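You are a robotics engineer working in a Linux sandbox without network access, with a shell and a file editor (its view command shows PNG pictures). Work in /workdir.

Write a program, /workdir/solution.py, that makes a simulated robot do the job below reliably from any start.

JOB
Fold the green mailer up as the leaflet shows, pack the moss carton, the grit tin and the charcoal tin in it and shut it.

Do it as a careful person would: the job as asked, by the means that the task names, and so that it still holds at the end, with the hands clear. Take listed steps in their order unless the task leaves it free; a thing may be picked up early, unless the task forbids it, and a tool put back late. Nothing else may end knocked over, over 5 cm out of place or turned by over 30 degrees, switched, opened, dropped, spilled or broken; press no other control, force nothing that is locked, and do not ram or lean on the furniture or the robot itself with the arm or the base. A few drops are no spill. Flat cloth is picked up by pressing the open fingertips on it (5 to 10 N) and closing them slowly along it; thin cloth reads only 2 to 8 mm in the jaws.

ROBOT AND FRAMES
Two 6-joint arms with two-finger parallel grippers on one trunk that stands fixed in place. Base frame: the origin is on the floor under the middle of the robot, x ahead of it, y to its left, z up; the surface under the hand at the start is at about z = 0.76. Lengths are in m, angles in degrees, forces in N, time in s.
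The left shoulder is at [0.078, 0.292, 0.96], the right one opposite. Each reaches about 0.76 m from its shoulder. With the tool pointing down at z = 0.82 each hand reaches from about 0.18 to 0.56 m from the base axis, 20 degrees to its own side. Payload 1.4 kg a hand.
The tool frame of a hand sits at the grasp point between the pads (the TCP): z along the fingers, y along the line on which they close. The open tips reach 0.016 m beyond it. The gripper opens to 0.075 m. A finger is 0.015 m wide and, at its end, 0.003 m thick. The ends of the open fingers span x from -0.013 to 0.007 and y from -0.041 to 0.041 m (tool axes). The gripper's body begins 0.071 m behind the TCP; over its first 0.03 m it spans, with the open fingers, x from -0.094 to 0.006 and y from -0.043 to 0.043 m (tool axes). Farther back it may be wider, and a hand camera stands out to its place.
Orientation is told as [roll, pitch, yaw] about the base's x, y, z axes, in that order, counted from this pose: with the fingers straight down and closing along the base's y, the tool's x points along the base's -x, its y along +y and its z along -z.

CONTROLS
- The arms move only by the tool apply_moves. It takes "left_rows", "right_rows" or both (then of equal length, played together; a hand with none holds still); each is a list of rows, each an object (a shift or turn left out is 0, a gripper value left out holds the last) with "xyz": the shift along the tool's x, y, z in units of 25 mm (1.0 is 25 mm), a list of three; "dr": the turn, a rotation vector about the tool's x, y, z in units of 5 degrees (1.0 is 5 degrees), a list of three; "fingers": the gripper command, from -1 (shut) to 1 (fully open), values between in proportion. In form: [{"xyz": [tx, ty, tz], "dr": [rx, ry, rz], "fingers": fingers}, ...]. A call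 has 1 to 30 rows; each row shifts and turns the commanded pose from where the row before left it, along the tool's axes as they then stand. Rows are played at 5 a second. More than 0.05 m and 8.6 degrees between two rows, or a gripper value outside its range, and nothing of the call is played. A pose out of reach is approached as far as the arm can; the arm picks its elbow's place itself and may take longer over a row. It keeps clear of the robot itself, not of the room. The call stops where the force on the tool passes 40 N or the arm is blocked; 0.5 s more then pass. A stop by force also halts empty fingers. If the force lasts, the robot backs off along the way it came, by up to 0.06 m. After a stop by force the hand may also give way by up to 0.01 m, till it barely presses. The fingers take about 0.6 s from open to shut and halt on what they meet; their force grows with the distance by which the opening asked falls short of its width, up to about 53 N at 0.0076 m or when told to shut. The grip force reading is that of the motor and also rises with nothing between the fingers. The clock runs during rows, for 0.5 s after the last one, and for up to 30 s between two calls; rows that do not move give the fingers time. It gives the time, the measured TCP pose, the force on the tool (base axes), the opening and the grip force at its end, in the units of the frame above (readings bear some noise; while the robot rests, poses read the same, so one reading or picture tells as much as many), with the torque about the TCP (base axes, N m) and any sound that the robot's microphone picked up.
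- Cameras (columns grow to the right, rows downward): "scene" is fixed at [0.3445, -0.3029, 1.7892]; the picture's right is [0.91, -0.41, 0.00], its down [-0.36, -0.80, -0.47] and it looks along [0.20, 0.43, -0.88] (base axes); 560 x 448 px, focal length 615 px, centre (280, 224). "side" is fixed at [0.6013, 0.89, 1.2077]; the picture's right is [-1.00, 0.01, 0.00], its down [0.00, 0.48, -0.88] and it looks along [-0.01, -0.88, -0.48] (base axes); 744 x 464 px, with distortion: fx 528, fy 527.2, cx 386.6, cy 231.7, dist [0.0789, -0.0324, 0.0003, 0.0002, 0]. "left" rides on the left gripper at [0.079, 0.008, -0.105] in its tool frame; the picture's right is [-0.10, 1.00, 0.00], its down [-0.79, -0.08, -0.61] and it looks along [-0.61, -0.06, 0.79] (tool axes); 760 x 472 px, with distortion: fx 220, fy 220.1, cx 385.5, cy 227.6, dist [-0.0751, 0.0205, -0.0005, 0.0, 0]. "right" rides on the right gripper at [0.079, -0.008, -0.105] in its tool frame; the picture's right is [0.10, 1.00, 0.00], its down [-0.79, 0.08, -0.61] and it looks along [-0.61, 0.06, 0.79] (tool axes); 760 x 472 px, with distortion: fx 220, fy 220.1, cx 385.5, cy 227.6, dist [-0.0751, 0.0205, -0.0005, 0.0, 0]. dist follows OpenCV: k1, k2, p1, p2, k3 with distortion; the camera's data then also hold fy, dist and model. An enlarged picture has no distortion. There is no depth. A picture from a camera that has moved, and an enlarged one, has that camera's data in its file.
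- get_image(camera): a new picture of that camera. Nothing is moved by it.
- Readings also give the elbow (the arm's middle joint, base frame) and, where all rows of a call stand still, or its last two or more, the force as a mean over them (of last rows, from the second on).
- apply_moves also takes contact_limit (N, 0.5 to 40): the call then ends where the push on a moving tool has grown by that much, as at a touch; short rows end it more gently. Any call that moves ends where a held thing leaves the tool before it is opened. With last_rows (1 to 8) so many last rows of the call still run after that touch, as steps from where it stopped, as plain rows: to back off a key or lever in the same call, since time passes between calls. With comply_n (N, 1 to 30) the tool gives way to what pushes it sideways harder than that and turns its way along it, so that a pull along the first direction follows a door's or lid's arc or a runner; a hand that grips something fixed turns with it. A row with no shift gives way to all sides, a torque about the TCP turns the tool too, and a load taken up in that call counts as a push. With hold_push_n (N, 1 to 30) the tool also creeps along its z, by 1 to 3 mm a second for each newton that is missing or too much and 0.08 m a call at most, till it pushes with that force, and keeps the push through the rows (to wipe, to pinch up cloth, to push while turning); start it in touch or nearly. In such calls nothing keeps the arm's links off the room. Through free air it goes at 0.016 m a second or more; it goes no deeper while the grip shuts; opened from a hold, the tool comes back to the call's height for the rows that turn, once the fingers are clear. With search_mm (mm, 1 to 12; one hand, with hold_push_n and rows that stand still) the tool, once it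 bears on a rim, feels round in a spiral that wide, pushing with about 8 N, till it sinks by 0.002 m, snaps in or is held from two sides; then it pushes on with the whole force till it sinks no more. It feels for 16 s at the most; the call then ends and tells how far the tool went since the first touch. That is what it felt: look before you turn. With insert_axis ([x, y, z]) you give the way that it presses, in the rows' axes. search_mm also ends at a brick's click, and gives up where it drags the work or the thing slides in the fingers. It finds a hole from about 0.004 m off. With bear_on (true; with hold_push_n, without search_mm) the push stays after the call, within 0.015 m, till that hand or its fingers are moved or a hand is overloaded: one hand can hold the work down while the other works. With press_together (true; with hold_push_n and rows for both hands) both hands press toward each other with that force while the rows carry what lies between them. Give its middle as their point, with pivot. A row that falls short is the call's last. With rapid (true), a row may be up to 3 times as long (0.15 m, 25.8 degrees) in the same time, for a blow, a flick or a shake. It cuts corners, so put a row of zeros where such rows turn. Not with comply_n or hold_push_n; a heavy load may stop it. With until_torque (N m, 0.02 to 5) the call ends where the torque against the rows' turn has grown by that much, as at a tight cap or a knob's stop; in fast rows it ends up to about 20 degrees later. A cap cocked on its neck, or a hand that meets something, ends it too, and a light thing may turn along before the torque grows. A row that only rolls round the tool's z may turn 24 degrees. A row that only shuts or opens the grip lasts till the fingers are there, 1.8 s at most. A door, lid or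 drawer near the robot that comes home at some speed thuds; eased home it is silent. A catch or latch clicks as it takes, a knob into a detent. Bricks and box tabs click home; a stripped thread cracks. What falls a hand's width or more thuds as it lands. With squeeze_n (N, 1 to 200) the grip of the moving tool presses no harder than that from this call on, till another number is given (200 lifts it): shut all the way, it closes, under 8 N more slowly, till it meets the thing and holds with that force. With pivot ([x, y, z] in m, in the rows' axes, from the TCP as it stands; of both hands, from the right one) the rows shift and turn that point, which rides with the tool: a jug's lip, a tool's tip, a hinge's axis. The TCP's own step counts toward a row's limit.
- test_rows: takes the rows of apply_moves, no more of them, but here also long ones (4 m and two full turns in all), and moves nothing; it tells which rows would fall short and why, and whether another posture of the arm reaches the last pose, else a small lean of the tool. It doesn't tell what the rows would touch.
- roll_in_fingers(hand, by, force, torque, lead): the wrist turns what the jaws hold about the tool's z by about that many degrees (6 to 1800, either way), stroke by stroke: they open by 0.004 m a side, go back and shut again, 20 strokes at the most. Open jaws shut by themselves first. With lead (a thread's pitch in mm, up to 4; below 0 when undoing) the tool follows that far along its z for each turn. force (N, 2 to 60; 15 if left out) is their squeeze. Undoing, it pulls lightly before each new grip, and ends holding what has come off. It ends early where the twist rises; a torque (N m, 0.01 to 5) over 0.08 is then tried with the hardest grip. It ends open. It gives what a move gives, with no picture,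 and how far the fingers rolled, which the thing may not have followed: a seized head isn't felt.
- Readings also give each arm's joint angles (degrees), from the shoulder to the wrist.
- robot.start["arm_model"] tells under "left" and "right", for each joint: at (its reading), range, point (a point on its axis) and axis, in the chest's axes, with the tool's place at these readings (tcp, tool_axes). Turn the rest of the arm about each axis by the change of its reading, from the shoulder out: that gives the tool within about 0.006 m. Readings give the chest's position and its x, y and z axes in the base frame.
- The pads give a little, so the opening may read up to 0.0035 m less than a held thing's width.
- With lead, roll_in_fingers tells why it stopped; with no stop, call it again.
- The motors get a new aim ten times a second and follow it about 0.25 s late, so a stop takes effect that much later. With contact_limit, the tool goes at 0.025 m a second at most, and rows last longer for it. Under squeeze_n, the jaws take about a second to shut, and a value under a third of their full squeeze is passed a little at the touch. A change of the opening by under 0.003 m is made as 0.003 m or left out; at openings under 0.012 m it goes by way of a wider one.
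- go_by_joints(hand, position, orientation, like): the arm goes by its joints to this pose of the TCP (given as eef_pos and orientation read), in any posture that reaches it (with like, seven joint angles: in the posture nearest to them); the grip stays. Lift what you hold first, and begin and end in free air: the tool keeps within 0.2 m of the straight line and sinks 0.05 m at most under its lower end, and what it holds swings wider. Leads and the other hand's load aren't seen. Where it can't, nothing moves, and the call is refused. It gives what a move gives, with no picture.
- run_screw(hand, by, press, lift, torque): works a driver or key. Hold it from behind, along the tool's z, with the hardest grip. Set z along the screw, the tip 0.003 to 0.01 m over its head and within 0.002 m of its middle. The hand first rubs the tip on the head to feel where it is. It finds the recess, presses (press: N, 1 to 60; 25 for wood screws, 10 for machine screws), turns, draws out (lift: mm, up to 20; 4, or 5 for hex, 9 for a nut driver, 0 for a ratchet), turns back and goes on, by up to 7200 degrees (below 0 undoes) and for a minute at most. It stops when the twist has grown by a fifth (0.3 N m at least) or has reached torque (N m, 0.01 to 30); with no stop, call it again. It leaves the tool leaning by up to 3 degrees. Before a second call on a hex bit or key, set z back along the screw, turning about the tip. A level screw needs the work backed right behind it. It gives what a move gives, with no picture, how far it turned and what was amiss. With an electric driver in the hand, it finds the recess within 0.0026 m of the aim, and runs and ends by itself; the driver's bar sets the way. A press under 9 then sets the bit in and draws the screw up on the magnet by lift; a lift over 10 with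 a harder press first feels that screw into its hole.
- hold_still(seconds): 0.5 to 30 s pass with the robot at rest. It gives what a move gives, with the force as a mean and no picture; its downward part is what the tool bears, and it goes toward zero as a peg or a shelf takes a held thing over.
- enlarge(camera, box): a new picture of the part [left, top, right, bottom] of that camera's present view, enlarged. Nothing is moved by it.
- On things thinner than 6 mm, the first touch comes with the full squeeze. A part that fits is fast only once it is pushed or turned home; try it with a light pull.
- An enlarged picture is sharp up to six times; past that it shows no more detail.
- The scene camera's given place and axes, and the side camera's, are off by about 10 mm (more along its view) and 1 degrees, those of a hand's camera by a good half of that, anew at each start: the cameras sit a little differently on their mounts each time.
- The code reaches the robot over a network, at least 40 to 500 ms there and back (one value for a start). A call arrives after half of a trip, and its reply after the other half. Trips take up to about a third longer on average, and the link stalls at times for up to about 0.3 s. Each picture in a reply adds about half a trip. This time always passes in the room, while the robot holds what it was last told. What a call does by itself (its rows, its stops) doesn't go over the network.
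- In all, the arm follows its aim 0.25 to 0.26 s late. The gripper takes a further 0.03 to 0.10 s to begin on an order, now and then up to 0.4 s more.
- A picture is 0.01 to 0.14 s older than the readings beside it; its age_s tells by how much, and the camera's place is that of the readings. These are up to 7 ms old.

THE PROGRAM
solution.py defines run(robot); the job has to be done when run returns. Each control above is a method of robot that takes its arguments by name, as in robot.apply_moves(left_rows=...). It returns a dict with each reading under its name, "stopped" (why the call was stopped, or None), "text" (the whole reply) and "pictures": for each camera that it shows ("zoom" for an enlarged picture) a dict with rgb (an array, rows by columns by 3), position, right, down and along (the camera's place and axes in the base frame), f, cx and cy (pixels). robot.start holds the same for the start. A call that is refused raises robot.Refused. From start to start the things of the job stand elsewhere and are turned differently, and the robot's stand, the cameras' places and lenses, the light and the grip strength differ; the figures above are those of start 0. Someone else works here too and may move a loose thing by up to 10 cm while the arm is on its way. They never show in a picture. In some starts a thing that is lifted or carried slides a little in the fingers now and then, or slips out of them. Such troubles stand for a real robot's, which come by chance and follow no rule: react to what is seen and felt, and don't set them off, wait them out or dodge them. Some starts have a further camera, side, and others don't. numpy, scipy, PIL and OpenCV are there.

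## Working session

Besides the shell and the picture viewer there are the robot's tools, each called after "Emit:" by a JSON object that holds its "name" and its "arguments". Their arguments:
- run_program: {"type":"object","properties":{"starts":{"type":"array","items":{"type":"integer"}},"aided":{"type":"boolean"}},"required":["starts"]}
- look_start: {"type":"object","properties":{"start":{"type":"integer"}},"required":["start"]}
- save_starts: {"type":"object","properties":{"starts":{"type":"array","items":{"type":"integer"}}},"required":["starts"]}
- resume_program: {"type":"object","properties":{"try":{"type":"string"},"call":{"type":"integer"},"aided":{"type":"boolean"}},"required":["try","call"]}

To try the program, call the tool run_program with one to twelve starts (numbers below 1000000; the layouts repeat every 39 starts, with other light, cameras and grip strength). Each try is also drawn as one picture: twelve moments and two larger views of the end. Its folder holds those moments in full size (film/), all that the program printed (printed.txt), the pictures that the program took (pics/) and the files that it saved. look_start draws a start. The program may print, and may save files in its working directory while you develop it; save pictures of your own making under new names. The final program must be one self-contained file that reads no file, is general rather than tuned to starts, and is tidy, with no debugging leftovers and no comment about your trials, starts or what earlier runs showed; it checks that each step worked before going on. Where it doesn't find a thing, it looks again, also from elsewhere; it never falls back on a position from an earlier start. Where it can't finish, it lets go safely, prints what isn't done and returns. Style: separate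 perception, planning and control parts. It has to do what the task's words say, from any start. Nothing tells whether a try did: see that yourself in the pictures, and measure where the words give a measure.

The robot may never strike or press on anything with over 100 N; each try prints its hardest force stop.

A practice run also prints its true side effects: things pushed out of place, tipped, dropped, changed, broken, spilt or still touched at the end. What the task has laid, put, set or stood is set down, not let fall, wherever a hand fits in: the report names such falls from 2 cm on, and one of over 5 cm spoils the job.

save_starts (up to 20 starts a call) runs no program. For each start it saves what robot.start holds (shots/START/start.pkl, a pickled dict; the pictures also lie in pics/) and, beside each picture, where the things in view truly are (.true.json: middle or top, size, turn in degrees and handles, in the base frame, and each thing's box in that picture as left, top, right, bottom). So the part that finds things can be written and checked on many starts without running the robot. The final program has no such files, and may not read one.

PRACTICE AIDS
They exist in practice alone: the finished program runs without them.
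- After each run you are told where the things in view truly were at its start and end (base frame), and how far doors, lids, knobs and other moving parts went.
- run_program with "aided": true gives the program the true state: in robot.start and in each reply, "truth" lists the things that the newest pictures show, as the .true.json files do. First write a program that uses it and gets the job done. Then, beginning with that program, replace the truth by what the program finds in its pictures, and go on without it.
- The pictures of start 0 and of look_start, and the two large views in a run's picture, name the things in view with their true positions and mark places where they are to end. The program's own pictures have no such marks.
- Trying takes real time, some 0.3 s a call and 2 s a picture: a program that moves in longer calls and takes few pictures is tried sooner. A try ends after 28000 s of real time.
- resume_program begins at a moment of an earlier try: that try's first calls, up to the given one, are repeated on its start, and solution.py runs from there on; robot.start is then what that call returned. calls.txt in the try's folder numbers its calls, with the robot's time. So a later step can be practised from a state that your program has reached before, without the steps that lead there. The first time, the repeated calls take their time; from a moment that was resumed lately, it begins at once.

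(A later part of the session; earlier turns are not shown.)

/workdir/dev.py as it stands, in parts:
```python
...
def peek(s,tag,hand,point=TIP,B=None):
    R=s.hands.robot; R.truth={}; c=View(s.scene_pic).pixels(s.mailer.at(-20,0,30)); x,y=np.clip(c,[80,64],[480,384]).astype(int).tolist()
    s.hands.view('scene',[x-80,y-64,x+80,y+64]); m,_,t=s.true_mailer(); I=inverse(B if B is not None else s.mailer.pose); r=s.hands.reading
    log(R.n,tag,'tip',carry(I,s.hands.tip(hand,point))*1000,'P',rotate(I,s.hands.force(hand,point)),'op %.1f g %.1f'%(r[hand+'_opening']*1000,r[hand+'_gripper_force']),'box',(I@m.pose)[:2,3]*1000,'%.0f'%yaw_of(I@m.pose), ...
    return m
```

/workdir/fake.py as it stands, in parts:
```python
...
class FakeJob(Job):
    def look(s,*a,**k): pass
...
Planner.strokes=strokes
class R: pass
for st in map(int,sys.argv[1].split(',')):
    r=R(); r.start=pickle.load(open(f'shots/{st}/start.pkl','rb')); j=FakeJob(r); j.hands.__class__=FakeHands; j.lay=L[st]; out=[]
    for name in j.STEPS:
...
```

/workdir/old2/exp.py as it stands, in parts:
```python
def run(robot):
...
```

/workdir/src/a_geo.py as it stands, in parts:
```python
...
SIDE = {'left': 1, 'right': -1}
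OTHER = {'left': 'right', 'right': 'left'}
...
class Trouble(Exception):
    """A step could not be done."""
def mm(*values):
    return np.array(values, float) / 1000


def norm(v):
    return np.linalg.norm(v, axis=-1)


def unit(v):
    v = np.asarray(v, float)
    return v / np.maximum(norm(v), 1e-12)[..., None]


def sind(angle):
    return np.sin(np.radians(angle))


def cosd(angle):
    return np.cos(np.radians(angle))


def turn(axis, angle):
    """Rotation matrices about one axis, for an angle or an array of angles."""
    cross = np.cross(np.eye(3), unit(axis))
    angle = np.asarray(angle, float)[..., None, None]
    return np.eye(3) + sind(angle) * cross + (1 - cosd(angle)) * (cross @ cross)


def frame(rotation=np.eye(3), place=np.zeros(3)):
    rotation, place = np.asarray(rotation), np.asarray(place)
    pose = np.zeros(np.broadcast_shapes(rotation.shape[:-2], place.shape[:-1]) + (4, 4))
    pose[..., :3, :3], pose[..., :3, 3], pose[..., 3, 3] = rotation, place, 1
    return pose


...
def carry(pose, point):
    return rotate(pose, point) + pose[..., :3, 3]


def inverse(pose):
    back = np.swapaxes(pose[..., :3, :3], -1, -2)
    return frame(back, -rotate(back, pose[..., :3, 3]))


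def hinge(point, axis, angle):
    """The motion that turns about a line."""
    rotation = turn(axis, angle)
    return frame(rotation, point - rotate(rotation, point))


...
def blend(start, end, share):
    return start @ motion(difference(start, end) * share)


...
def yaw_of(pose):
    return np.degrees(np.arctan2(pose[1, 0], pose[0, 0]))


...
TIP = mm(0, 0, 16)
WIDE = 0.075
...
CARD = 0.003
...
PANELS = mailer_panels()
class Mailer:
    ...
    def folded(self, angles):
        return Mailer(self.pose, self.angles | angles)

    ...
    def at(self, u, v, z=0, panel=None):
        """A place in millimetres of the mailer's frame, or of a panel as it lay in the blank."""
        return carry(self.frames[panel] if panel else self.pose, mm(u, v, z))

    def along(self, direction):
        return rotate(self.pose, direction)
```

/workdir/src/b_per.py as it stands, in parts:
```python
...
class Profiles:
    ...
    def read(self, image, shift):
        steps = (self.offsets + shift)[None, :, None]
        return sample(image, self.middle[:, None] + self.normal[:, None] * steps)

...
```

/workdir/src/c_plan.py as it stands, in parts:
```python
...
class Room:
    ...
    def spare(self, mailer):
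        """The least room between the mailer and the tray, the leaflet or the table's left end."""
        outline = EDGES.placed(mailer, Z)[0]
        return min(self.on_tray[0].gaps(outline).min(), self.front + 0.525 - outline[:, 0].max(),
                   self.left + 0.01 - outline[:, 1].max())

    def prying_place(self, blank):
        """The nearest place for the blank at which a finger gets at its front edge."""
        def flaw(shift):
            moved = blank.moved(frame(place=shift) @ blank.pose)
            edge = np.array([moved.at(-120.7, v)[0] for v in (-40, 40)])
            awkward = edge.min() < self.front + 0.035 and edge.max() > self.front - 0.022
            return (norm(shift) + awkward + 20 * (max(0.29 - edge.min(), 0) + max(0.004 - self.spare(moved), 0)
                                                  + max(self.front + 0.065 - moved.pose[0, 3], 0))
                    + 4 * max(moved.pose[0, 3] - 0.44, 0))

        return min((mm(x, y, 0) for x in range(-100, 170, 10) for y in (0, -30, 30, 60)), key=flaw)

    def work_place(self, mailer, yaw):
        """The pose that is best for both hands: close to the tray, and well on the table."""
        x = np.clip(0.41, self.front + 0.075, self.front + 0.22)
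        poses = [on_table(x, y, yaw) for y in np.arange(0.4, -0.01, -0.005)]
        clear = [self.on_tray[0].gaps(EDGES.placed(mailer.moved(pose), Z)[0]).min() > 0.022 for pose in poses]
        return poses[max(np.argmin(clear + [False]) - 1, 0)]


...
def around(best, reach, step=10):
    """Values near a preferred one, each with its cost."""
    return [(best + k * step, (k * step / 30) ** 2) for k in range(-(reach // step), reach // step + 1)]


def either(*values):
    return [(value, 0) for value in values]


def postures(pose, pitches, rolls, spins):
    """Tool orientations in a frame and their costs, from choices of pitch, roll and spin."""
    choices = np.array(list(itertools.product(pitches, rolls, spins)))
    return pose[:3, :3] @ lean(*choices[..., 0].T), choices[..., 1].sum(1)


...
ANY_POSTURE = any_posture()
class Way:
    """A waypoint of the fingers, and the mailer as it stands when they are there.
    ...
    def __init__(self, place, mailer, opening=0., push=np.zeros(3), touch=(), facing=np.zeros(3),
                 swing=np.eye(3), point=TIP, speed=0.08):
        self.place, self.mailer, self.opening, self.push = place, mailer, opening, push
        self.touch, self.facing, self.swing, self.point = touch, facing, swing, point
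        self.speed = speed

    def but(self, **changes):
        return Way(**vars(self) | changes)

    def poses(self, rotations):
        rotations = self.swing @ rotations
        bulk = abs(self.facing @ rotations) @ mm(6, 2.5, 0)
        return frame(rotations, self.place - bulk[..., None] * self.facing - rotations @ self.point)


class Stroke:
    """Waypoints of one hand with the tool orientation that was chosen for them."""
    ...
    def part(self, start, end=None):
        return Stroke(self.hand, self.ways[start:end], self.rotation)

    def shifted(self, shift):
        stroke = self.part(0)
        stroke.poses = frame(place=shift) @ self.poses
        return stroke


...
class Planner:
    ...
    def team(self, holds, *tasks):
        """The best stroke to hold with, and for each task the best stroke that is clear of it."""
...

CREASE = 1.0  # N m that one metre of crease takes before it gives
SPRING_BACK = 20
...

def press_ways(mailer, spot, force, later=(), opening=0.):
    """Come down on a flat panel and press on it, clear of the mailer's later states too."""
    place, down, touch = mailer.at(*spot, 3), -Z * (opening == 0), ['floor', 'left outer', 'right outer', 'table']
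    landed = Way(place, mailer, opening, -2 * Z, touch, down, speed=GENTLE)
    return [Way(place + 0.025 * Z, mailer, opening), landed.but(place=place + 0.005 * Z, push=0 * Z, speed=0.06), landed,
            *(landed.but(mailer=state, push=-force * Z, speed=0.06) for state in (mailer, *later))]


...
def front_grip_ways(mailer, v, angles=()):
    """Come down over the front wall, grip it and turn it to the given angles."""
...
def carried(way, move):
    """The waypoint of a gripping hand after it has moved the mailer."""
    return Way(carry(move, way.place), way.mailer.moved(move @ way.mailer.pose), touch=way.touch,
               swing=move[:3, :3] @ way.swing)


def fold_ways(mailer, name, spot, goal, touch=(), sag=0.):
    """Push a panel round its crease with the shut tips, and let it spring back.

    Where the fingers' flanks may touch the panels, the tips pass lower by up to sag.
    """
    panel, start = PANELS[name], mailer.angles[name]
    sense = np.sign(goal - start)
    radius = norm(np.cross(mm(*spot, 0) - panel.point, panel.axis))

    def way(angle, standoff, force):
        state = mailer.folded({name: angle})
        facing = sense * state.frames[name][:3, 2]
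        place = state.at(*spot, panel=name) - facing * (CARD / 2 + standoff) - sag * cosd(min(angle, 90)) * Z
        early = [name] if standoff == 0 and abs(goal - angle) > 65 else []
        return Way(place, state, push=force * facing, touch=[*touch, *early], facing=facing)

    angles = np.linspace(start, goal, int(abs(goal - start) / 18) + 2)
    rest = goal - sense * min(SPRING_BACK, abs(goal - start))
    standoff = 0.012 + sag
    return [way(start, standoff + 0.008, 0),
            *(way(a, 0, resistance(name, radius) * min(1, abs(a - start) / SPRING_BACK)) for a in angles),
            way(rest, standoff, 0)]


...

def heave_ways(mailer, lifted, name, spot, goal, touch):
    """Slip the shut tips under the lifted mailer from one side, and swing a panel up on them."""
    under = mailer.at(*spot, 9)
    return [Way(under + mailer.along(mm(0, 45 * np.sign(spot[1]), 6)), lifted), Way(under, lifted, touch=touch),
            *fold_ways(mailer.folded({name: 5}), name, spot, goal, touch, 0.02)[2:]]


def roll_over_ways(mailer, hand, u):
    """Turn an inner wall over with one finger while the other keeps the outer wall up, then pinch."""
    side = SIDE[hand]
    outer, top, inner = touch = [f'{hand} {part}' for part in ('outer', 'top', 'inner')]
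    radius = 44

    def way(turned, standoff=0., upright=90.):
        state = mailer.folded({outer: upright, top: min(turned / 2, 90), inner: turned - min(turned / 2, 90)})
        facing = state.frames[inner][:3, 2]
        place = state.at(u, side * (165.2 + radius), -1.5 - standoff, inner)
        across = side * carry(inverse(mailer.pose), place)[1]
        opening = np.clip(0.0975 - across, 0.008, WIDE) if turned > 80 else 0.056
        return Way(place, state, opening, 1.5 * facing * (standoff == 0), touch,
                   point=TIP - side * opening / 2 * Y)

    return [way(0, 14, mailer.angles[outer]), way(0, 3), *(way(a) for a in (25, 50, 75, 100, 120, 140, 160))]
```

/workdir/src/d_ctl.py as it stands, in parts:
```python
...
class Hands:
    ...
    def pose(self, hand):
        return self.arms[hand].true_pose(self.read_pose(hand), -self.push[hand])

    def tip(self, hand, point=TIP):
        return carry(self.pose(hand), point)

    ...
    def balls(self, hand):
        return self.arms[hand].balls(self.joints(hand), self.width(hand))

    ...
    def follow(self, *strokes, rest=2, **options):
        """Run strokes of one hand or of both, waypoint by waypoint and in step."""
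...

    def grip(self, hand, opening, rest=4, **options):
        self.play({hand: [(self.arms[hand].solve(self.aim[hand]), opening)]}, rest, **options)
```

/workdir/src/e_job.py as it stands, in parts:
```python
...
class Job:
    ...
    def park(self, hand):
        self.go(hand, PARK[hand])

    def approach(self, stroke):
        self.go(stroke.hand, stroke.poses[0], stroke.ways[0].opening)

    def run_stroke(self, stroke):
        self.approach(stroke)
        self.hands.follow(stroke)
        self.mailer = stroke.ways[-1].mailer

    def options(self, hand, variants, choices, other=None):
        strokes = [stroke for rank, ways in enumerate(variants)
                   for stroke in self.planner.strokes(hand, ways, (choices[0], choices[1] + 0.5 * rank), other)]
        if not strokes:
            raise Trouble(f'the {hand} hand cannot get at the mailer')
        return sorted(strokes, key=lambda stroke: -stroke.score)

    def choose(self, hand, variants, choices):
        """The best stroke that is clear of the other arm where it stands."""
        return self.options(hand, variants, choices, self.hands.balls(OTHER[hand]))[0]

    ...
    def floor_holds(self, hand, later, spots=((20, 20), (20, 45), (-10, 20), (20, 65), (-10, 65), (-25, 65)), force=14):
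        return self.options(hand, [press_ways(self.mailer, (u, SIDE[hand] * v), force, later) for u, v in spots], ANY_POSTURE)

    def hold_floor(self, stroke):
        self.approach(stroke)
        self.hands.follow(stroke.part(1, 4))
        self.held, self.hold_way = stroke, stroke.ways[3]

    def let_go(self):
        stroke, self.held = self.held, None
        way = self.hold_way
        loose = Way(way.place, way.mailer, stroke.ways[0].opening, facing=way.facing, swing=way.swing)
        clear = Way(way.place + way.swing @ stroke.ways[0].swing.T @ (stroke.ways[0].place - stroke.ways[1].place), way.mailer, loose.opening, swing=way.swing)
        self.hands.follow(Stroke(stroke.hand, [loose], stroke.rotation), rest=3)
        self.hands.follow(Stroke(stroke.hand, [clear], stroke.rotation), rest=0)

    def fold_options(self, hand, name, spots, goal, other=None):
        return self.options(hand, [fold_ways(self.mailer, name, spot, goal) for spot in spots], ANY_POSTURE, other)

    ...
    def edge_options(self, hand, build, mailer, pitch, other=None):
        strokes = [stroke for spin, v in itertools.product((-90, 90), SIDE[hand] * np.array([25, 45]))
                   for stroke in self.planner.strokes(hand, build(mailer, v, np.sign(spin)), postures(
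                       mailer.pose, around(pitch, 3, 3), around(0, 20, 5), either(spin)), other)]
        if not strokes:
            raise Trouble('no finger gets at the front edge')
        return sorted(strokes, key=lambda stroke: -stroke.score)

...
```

```bash
cd /workdir && export OMP_NUM_THREADS=1 && mv exp.py old2/exp4.py
python3 - <<'EOF'
p='src/c_plan.py'; s=open(p).read()
s=s.replace('''point=TIP, speed=0.08):''','''point=TIP, speed=0.08, dwell=0.):''').replace("        self.speed = speed\n","        self.speed, self.dwell = speed, dwell\n")
i=s.index('CREASE = '); j=s.index('def press_ways')
s=s[:i]+'''CREASE = 0.9  # N m that one metre of fresh crease takes before it gives
SET = 0.52  # share of a fold that stays when it is let go
HOLD = 0.026
GENTLE = 0.022  # m/s at which a tip may meet the table


def resistance(name, radius, start, angle):
    """The force, at a distance from a crease that rests at one angle, that holds it at another."""
    share = np.clip((angle - start) / max(20, 1.5 * start), 0, 1 - max(angle, 0) / 400)
    return share * CREASE * np.ptp(PANELS[name].outline @ PANELS[name].axis) / radius


'''+s[j:]
i=s.index('def fold_ways'); j=s.index('def heave_ways')
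s=s[:i]+'''def fold_ways(mailer, name, spot, goal, touch=(), sag=0., dwell=0.5):
    """Push a panel round its crease with the shut tips, hold it there, and let it spring back.

    Where the fingers' flanks may touch the panels, the tips pass lower by up to sag.
    """
    panel, start = PANELS[name], mailer.angles[name]
    radius = norm(np.cross(mm(*spot, 0) - panel.point, panel.axis))
    rest = max(start, SET * goal)

    def way(angle, standoff=0., loaded_from=start):
        state = mailer.folded({name: angle})
        facing = state.frames[name][:3, 2]
        place = state.at(*spot, panel=name) - facing * (CARD / 2 + standoff) - sag * cosd(min(angle, 90)) * Z
        flank = [name] if standoff == 0 and goal - angle > 45 else []
        return Way(place, state, push=resistance(name, radius, loaded_from, angle) * facing,
                   touch=[*touch, *flank], facing=facing)

    angles = np.linspace(start, goal, int((goal - start) / 20) + 2)
    return [way(start, 0.02 + sag), *map(way, angles[:-1]), way(goal).but(dwell=dwell),
            way((goal + rest) / 2, 0, rest), way(rest, 0, rest), way(rest, 0.014 + sag, rest)]


def lever_ways(mailer, v, finger):
    """Stand one finger on the floor, pinch the front wall's edge with the other, and tip the hand."""
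    far = TIP - finger * 0.035 * Y

    def way(angle, height=0, force=0, reach=0, opening=WIDE, speed=0.05):
        swing = turn(mailer.along(Y), angle)
        return Way(mailer.at(-51.5, v, 3 + height) - swing @ mailer.along(mm(reach, 0, 0)),
                   mailer.folded({'front': angle}), opening, -force * Z, ['floor', 'front', 'table'],
                   swing=swing, point=far + finger * mm(0, reach, 0), speed=speed)

    return [way(0, 25), way(0, 5), way(0, 0, 2, 36, speed=GENTLE), way(0, 0, 26, 14),
            *(way(a, 0, 24, -min(a, 14), 0, 0.03) for a in (4, 10, 16, 22, 27)),
            way(27, 0, 20), way(27), way(27, 30).but(mailer=mailer.folded({'front': 8}))]


def wedge_ways(mailer, v, finger, goal, dwell):
    """Raise the front wall from under its edge on the slanted inner face of an open finger."""
    opening, start = 0.055, max(mailer.angles['front'], 0)
    depth = 9 if start < 3 else np.clip(64 * sind(start) - 2, 5, 12)

    def way(angle, force=0., back=0., lower=depth, speed=0.05):
        out, up = mailer.along([-cosd(angle), 0, sind(angle)]), mailer.along([sind(angle), 0, cosd(angle)])
        on_edge = 0.0642 * out + mailer.along(mm(0.3 * lower, 0, -lower))
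        on_face = 0.053 * out - CARD / 2 * up + mailer.along(mm(0, 0, 1.5))
        place = mailer.at(-56.5, v, 0) + on_edge + np.clip((angle - 50) / 30, 0, 1) * (on_face - on_edge)
        grip = 2.8 / np.tan(np.radians(min(22 + angle, 90))) * (back == 0)
        return Way(place - mailer.along(mm(back, 0, 0)), mailer.folded({'front': angle}), opening,
                   force * up - grip * out, ['front', 'left front ear', 'right front ear', 'table'],
                   point=TIP + finger * opening / 2 * Y, speed=speed)

    rest = SET * goal + 8
    angles = [start, start + 4, *np.linspace(start + 12, goal, 8)]
    ways = [way(a, resistance('front', 0.055, start, a)) for a in angles]
    return [way(start, 0, 12, depth - 22), way(start, 0, 12, speed=GENTLE), *ways[:-1],
            ways[-1].but(dwell=dwell), way((goal + rest) / 2, 0.7), way(rest, 0, 16)]


'''+s[j:]
i=s.index('def heave_ways')
s=s[:i]+'''def heave_ways(mailer, lifted, name, spot, goal, touch):
    """Slip the shut tips under the lifted mailer from one side, and swing a panel up on them."""
    under = mailer.at(*spot, 9)
    return [Way(under + mailer.along(mm(0, 45 * np.sign(spot[1]), 6)), lifted), Way(under, lifted, touch=touch),
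            *fold_ways(mailer.folded({name: 5}), name, spot, goal, touch, 0.02)[2:]]


def roll_over_ways(mailer, hand, u):
    """Turn an inner wall over with one finger while the other keeps the outer wall up, then pinch."""
    side = SIDE[hand]
    outer, top, inner = touch = [f'{hand} {part}' for part in ('outer', 'top', 'inner')]
    radius = 44

    def way(upright, turned, standoff=0.):
        state = mailer.folded({outer: upright, top: turned / 2, inner: turned / 2})
        facing = state.frames[inner][:3, 2]
        place = state.at(u, side * (165.2 + radius), -1.5 - standoff, inner)
        if upright + turned < 90:
            place = state.at(u, side * 227.6, 0, inner) + mailer.along(mm(0, side * (3 + standoff), -18))
        across = side * carry(inverse(mailer.pose), place)[1]
        opening = np.clip(0.0975 - across, 0.008, WIDE) if turned > 80 else 0.056
        return Way(place, state, opening, resistance(inner, radius / 1000, 0, turned / 2) * facing * (standoff == 0),
                   touch, point=TIP - side * opening / 2 * Y, speed=0.06)

    start, bent = mailer.angles[outer], mailer.angles[top] + mailer.angles[inner]
    return [way(start, bent, 16), *(way(a, bent) for a in np.linspace(start, 90, 4)),
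            *(way(90, a) for a in (25, 50, 75, 100, 120, 140, 160))]
'''
i=s.index('    def prying_place'); j=s.index('    def work_place')
s=s[:i]+'''    def prying_place(self, blank):
        """The nearest place for the blank at which the fingers get at its front edge."""
        def flaw(shift):
            moved = blank.moved(frame(place=shift) @ blank.pose)
            edge = min(moved.at(-120.7, v)[0] for v in (-40, 40))
            return (norm(shift) + 20 * (max(0.29 - edge, 0) + max(0.004 - self.spare(moved), 0)
                                        + max(self.front + 0.07 - moved.pose[0, 3], 0))
                    + 4 * max(moved.pose[0, 3] - 0.42, 0))

        return min((mm(x, y, 0) for x in range(-100, 170, 10) for y in (0, -30, 30, 60)), key=flaw)

'''+s[j:]
open(p,'w').write(s)

p='src/d_ctl.py'; s=open(p).read()
s=s.replace('''    def grip(self''','''    def run(self, stroke):
        """Follow a stroke; where it dwells, make up for what the tip falls short, and wait."""
        done = 0
        for index, way in enumerate(stroke.ways):
            if way.dwell:
                self.follow(stroke.part(done, index + 1))
                short = carry(stroke.poses[index], way.point) - self.tip(stroke.hand, way.point)
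                if norm(short) > 0.003:
                    self.follow(stroke.part(index, index + 1).shifted(unit(short) * min(norm(short), 0.012)))
                self.reading = self.robot.hold_still(seconds=way.dwell)
                done = index + 1
        if done < len(stroke.ways):
            self.follow(stroke.part(done))

    def grip(self''')
open(p,'w').write(s)

p='src/e_job.py'; s=open(p).read()
s=s.replace('''        self.hands.follow(stroke)
        self.mailer = stroke.ways[-1].mailer''','''        self.hands.run(stroke)
        self.mailer = stroke.ways[-1].mailer''').replace('def run_stroke(self, stroke, speed=0.06)','def run_stroke(self, stroke)')
i=s.index('    def fold_options')
s=s[:i]+'''    def edge_options(self, hand, build, pitches, other=None):
        strokes = [stroke for spin, v in itertools.product((-90, 90), SIDE[hand] * np.array([28, 50]))
                   for stroke in self.planner.strokes(hand, build(v, np.sign(spin)), postures(
                       self.mailer.pose, pitches, around(0, 20, 5), either(spin)), other)]
        if not strokes:
            raise Trouble('no finger gets at the front edge')
        return sorted(strokes, key=lambda stroke: -stroke.score)

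    def lever(self, hand):
        """Bend the flat front wall up so far that a finger gets under it."""
        stroke = self.edge_options(hand, functools.partial(lever_ways, self.mailer), either(2.5),
                                   self.hands.balls(OTHER[hand]))[0]
        self.approach(stroke)
        self.hands.follow(stroke.part(0, 4))
        self.hands.grip(hand, 0, 6, squeeze_n=12)
        self.hands.follow(stroke.part(4, 9), rest=4)
        self.hands.follow(stroke.part(9), squeeze_n=200)
        self.mailer = stroke.ways[-1].mailer
        self.look()

    def raise_front(self):
        hand = 'left' if yaw_of(self.mailer.pose) < 25 else 'right'
        overhang = self.mailer.at(-120.7, SIDE[hand] * 40)[0] < self.planner.room.front - 0.018
        for _ in range(3):
            if not overhang and self.mailer.angles['front'] < 6:
                self.lever(hand)
        works = self.edge_options(hand, lambda v, finger: wedge_ways(self.mailer, v, finger, 132, 20), around(22, 3, 3))
        hold, work = self.planner.team(self.floor_holds(
            OTHER[hand], [self.mailer.folded({'front': 135})], [(u, v) for u in (12, 24) for v in (0, 20, 45)], 22), works)
        self.park(hand)
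        self.hold_floor(hold)
        self.run_stroke(work)
        self.look()
        self.park(hand)
        self.let_go()

    def carry_to(self, hand, pose):
        """Take the mailer by its front wall and slide it to a pose."""
        start = self.mailer.pose
        moves = [blend(start, pose, share) @ inverse(start) for share in np.linspace(0.25, 1, 4)]
        self.hold_wall(self.wall_grips(hand, moves=moves)[0], len(moves))
        self.look()

    def set_out(self):
        self.park('left')
        self.carry_to('right', self.planner.room.work_place(self.mailer, 12))
        self.let_go()

    def wall_grips(self, hand, angles=(), moves=()):
        side = SIDE[hand]
        variants = []
        for v in (30, 55):
            ways = front_grip_ways(self.mailer, side * v, angles)
            variants.append(ways + [carried(ways[-1], move) for move in moves])
        return self.options(hand, variants, postures(self.mailer.pose, either(0), around(-side * 25, 30, 5), either(-90, 90)))

    def hold_wall(self, stroke, turns=0):
        self.approach(stroke)
        self.hands.follow(stroke.part(0, 2))
        self.hands.grip(stroke.hand, 0)
        self.hands.follow(stroke.part(2, 3 + turns))
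        self.held, self.hold_way = stroke, stroke.ways[2 + turns]
        self.mailer = self.hold_way.mailer

    def rolled(self, side, angle, pivot):
        """The motion that raises one side of the mailer."""
        return hinge(self.mailer.at(0, -side * pivot), self.mailer.along(X), side * angle)

    def tilt(self, move):
        self.hands.follow(Stroke(self.held.hand, [carried(self.hold_way, move).but(speed=0.04)], self.held.rotation))

    def bear_down(self, force=12):
        self.hands.follow(Stroke(self.held.hand, [self.hold_way.but(push=-force * Z, speed=0.04)], self.held.rotation))

    def side_holds(self, hand, later=()):
        side = SIDE[hand]
        return self.options(hand, [press_ways(self.mailer, (u, side * v), 16, later) for u in (-15, 5) for v in (145, 180)],
                            postures(self.mailer.pose, around(10, 30, 15), around(-side * 30, 20), around(0, 90, 30)))

    def raise_back(self):
        flat, roll = self.mailer, self.rolled(1, 10, 130)
        lifted = self.mailer.moved(roll @ self.mailer.pose)
        touch = ['lid', 'left wing', 'tuck']
        flat_hand = postures(self.mailer.pose, around(0, 30), around(-55, 10, 5), around(0, 45, 15))
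        works = self.options('left', [heave_ways(self.mailer, lifted, 'back', (u, 105), 82, touch) for u in (190, 175)], flat_hand)
        hold, work = self.planner.team(self.floor_holds('right', [self.mailer.folded({'back': 84})]), works)
        grip = self.planner.team(self.wall_grips('right', moves=[roll]), [work.part(0, 2)])[0]
        self.hold_wall(grip)
        self.approach(work)
        self.tilt(roll)
        self.hands.follow(work.part(0, 2))
        self.tilt(np.eye(4))
        self.let_go()
        self.mailer = flat
        self.hold_floor(hold)
        self.hands.run(work.part(2))
        self.mailer = work.ways[-1].mailer
        self.let_go()
        self.look()

    def finish_back(self):
        touch = ['lid', 'left wing', 'tuck']
        flat_hand = postures(self.mailer.pose, around(0, 30), around(-55, 10, 5), around(0, 45, 15))
        self.hold_floor(self.side_holds('right', [self.mailer.folded({'back': a}) for a in (100, 135)])[0])
        self.run_stroke(self.choose('left', [fold_ways(self.mailer, 'back', (u, 105), 134, touch, 0.02, 20) for u in (190, 175)], flat_hand))
        self.look()
        self.park('left')
        self.let_go()

    def turn_ears(self, hand):
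        side = SIDE[hand]
        self.hold_wall(self.wall_grips(OTHER[hand], (88,), [self.rolled(side, 13, 110)])[0], 1)
        self.bear_down()
        self.look()
        for name, u in ((f'{hand} front ear', -90), (f'{hand} back ear', 85)):
            self.run_stroke(self.choose(hand, [fold_ways(self.mailer, name, (u, side * 128), 120)], ANY_POSTURE))
            self.look()
        self.park(hand)

    def left_ears(self):
        self.turn_ears('left')
        self.let_go()
        self.park('right')

    def right_ears(self):
        self.turn_ears('right')

    def raise_side(self, hand):
        side = SIDE[hand]
        roll = self.rolled(side, 13, 110)
        lifted = self.mailer.moved(roll @ self.mailer.pose)
        touch = [f'{hand} {part}' for part in ('outer', 'top', 'inner', 'front ear', 'back ear')]
        work = self.choose(hand, [heave_ways(self.mailer, lifted, touch[0], (u, side * 200), 92, touch) for u in (-10, 10)],
                           postures(self.mailer.pose, around(10, 30), around(-side * 45, 10, 5), around(0, 90, 30)))
        self.approach(work)
        self.tilt(roll)
        self.hands.follow(work.part(0, 2))
        self.tilt(np.eye(4))
        self.bear_down()
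        self.hands.run(work.part(2))
        self.mailer = work.ways[-1].mailer
        self.look()

    def roll_over(self, hand):
        ears = {f'{hand} {part} ear': 90 for part in ('front', 'back')}
        work = self.choose(hand, [roll_over_ways(self.mailer.folded(ears), hand, u) for u in (-10, 0, 10)],
                           postures(self.mailer.pose, around(25, 20, 5), around(0, 10, 5), either(0)))
        self.approach(work)
        for i in range(len(work.ways)):
            self.hands.follow(work.part(i, i + 1))
            if i > 3: peek(self, 'over%d' % i, hand, work.ways[i].point)
        self.look()
        self.hands.grip(hand, 0, 6)
        self.look()
        self.hands.grip(hand, 0.03)
        self.look()
        self.mailer = self.mailer.folded({f'{hand} {part}': 90 for part in ('outer', 'top', 'inner')})
        self.park(hand)

    def right_side(self):
        self.raise_side('right')

    def right_over(self):
        self.roll_over('right')

    STEPS = ['survey', 'lay_out', 'raise_front', 'set_out', 'raise_back', 'finish_back', 'left_ears', 'right_ears', 'right_side', 'right_over']
'''
open(p,'w').write(s)
s=open('fake.py').read()
s=s.replace("class R: pass","class R:\n    def hold_still(s,seconds): j.hands.t+=seconds; return j.hands.reading\ndef peek(*a): pass")
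open('fake.py','w').write(s)
EOF
python3 fake.py 22,9 -v
```

```text
survey
lay_out
     l [ 0. -0.  8.] [0, 0, 4] m 20.7
raise_front
     l [-51.  28.   8.] [3, 0, -90] m 13.4
     r [12. -0.  8.] [-8, 29, 6] m 14.2
     l [-130.   50.    2.] [22, -20, 90] m 9.4
set_out
     r [-59. -30.  37.] [0, 25, 90] m 12.5
raise_back
     r [-57. -30.  37.] [0, 25, 90] m 15.0
     l [190. 105.   9.] [20, -45, -30] m 3.6
     r [ 20. -20.   8.] [37, 18, 12] m 6.1
finish_back
     r [ -15. -145.    8.] [-5, 30, 0] m 8.2
     l [156. 105.  76.] [10, -50, 15] m 8.7
left_ears
     r [-57. -30.  37.] [0, 25, 90] m 15.0
     l [-59. 128.  35.] [-1, -30, 48] m 1.7
     l [ 68. 128.  28.] [-1, -30, 78] m 1.8
right_ears
     l [-57.  30.  37.] [0, -25, -90] m 15.9
     r [ -59. -128.   35.] [12, 28, -45] m 1.7
     r [  68. -128.   28.] [1, 30, -72] m 1.7
right_side
     r [ -10. -200.    9.] [0, 50, 0] m 8.0
right_over
  ! right best [10, 10, 0]: 8:arm=-6 7:arm=-6 11:tuck=2 9:arm=3 10:tuck=5 6:arm=5
  ! right best [15, 10, 0]: 7:arm=-4 8:arm=-4 9:arm=5 9:right back ear/f=6 11:right wing/f=6 10:right back ear/f=6
22 [410.  75.] 282s survey 99/0s lay_out 21/1s raise_front 9/2s set_out 13/0s raise_back 4/1s finish_back 8/1s left_ears 2/1s right_ears 2/1s right_side 8/0s right_over FAILED the right hand cannot get at the mailer @['right_over', 'roll_over', 'choose', 'options']
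survey
lay_out
     l [0. 0. 8.] [0, 0, 1] m 20.7
raise_front
     r [12.  0.  8.] [-9, 39, 4] m 10.7
     l [-130.   50.   -9.] [19, -10, 90] m 9.6
set_out
     r [-59. -30.  37.] [0, 25, 90] m 12.5
raise_back
     r [-57. -30.  37.] [0, 25, 90] m 15.0
     l [190. 105.   9.] [10, -45, -15] m 6.0
     r [ 20. -20.   8.] [21, 22, 74] m 6.1
finish_back
     r [ -15. -145.    8.] [-5, 30, 0] m 8.2
     l [156. 105.  76.] [10, -60, 0] m 8.2
left_ears
     r [-57. -30.  37.] [0, 25, 90] m 15.0
     l [-59. 128.  35.] [-1, -30, 48] m 1.7
     l [ 68. 128.  28.] [-1, -30, 78] m 1.8
right_ears
     l [-57.  30.  37.] [0, -25, -90] m 15.9
     r [ -59. -128.   35.] [12, 28, -45] m 1.7
     r [  68. -128.   28.] [1, 30, -72] m 1.7
right_side
     r [  10. -200.    9.] [0, 45, 0] m 4.1
right_over
  ! right best [10, 10, 0]: 8:arm=-6 7:arm=-6 9:arm=3 11:tuck=3 6:arm=5 10:tuck=6
  ! right best [15, 10, 0]: 7:arm=-4 8:arm=-4 9:arm=5 9:right back ear/f=6 11:right wing/f=6 10:right back ear/f=6
9 [410. 105.] 264s survey 99/0s lay_out 21/1s raise_front 10/1s set_out 13/0s raise_back 6/1s finish_back 8/1s left_ears 2/1s right_ears 2/1s right_side 4/0s right_over FAILED the right hand cannot get at the mailer @['right_over', 'roll_over', 'choose', 'options']
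```

```bash
cd /workdir && ls && wc -l src/*.py dev.py fake.py
```

```text
__pycache__
dev.py
f1.txt
f2.txt
fake.py
fall
layouts.pkl
load.py
mk
mont.py
old
old2
pics
pr
runs
shots
solution.py
src
start0
t1.py
t4.py
v
  326 src/a_geo.py
  307 src/b_per.py
  422 src/c_plan.py
  132 src/d_ctl.py
  266 src/e_job.py
   81 dev.py
   64 fake.py
 1598 total
```

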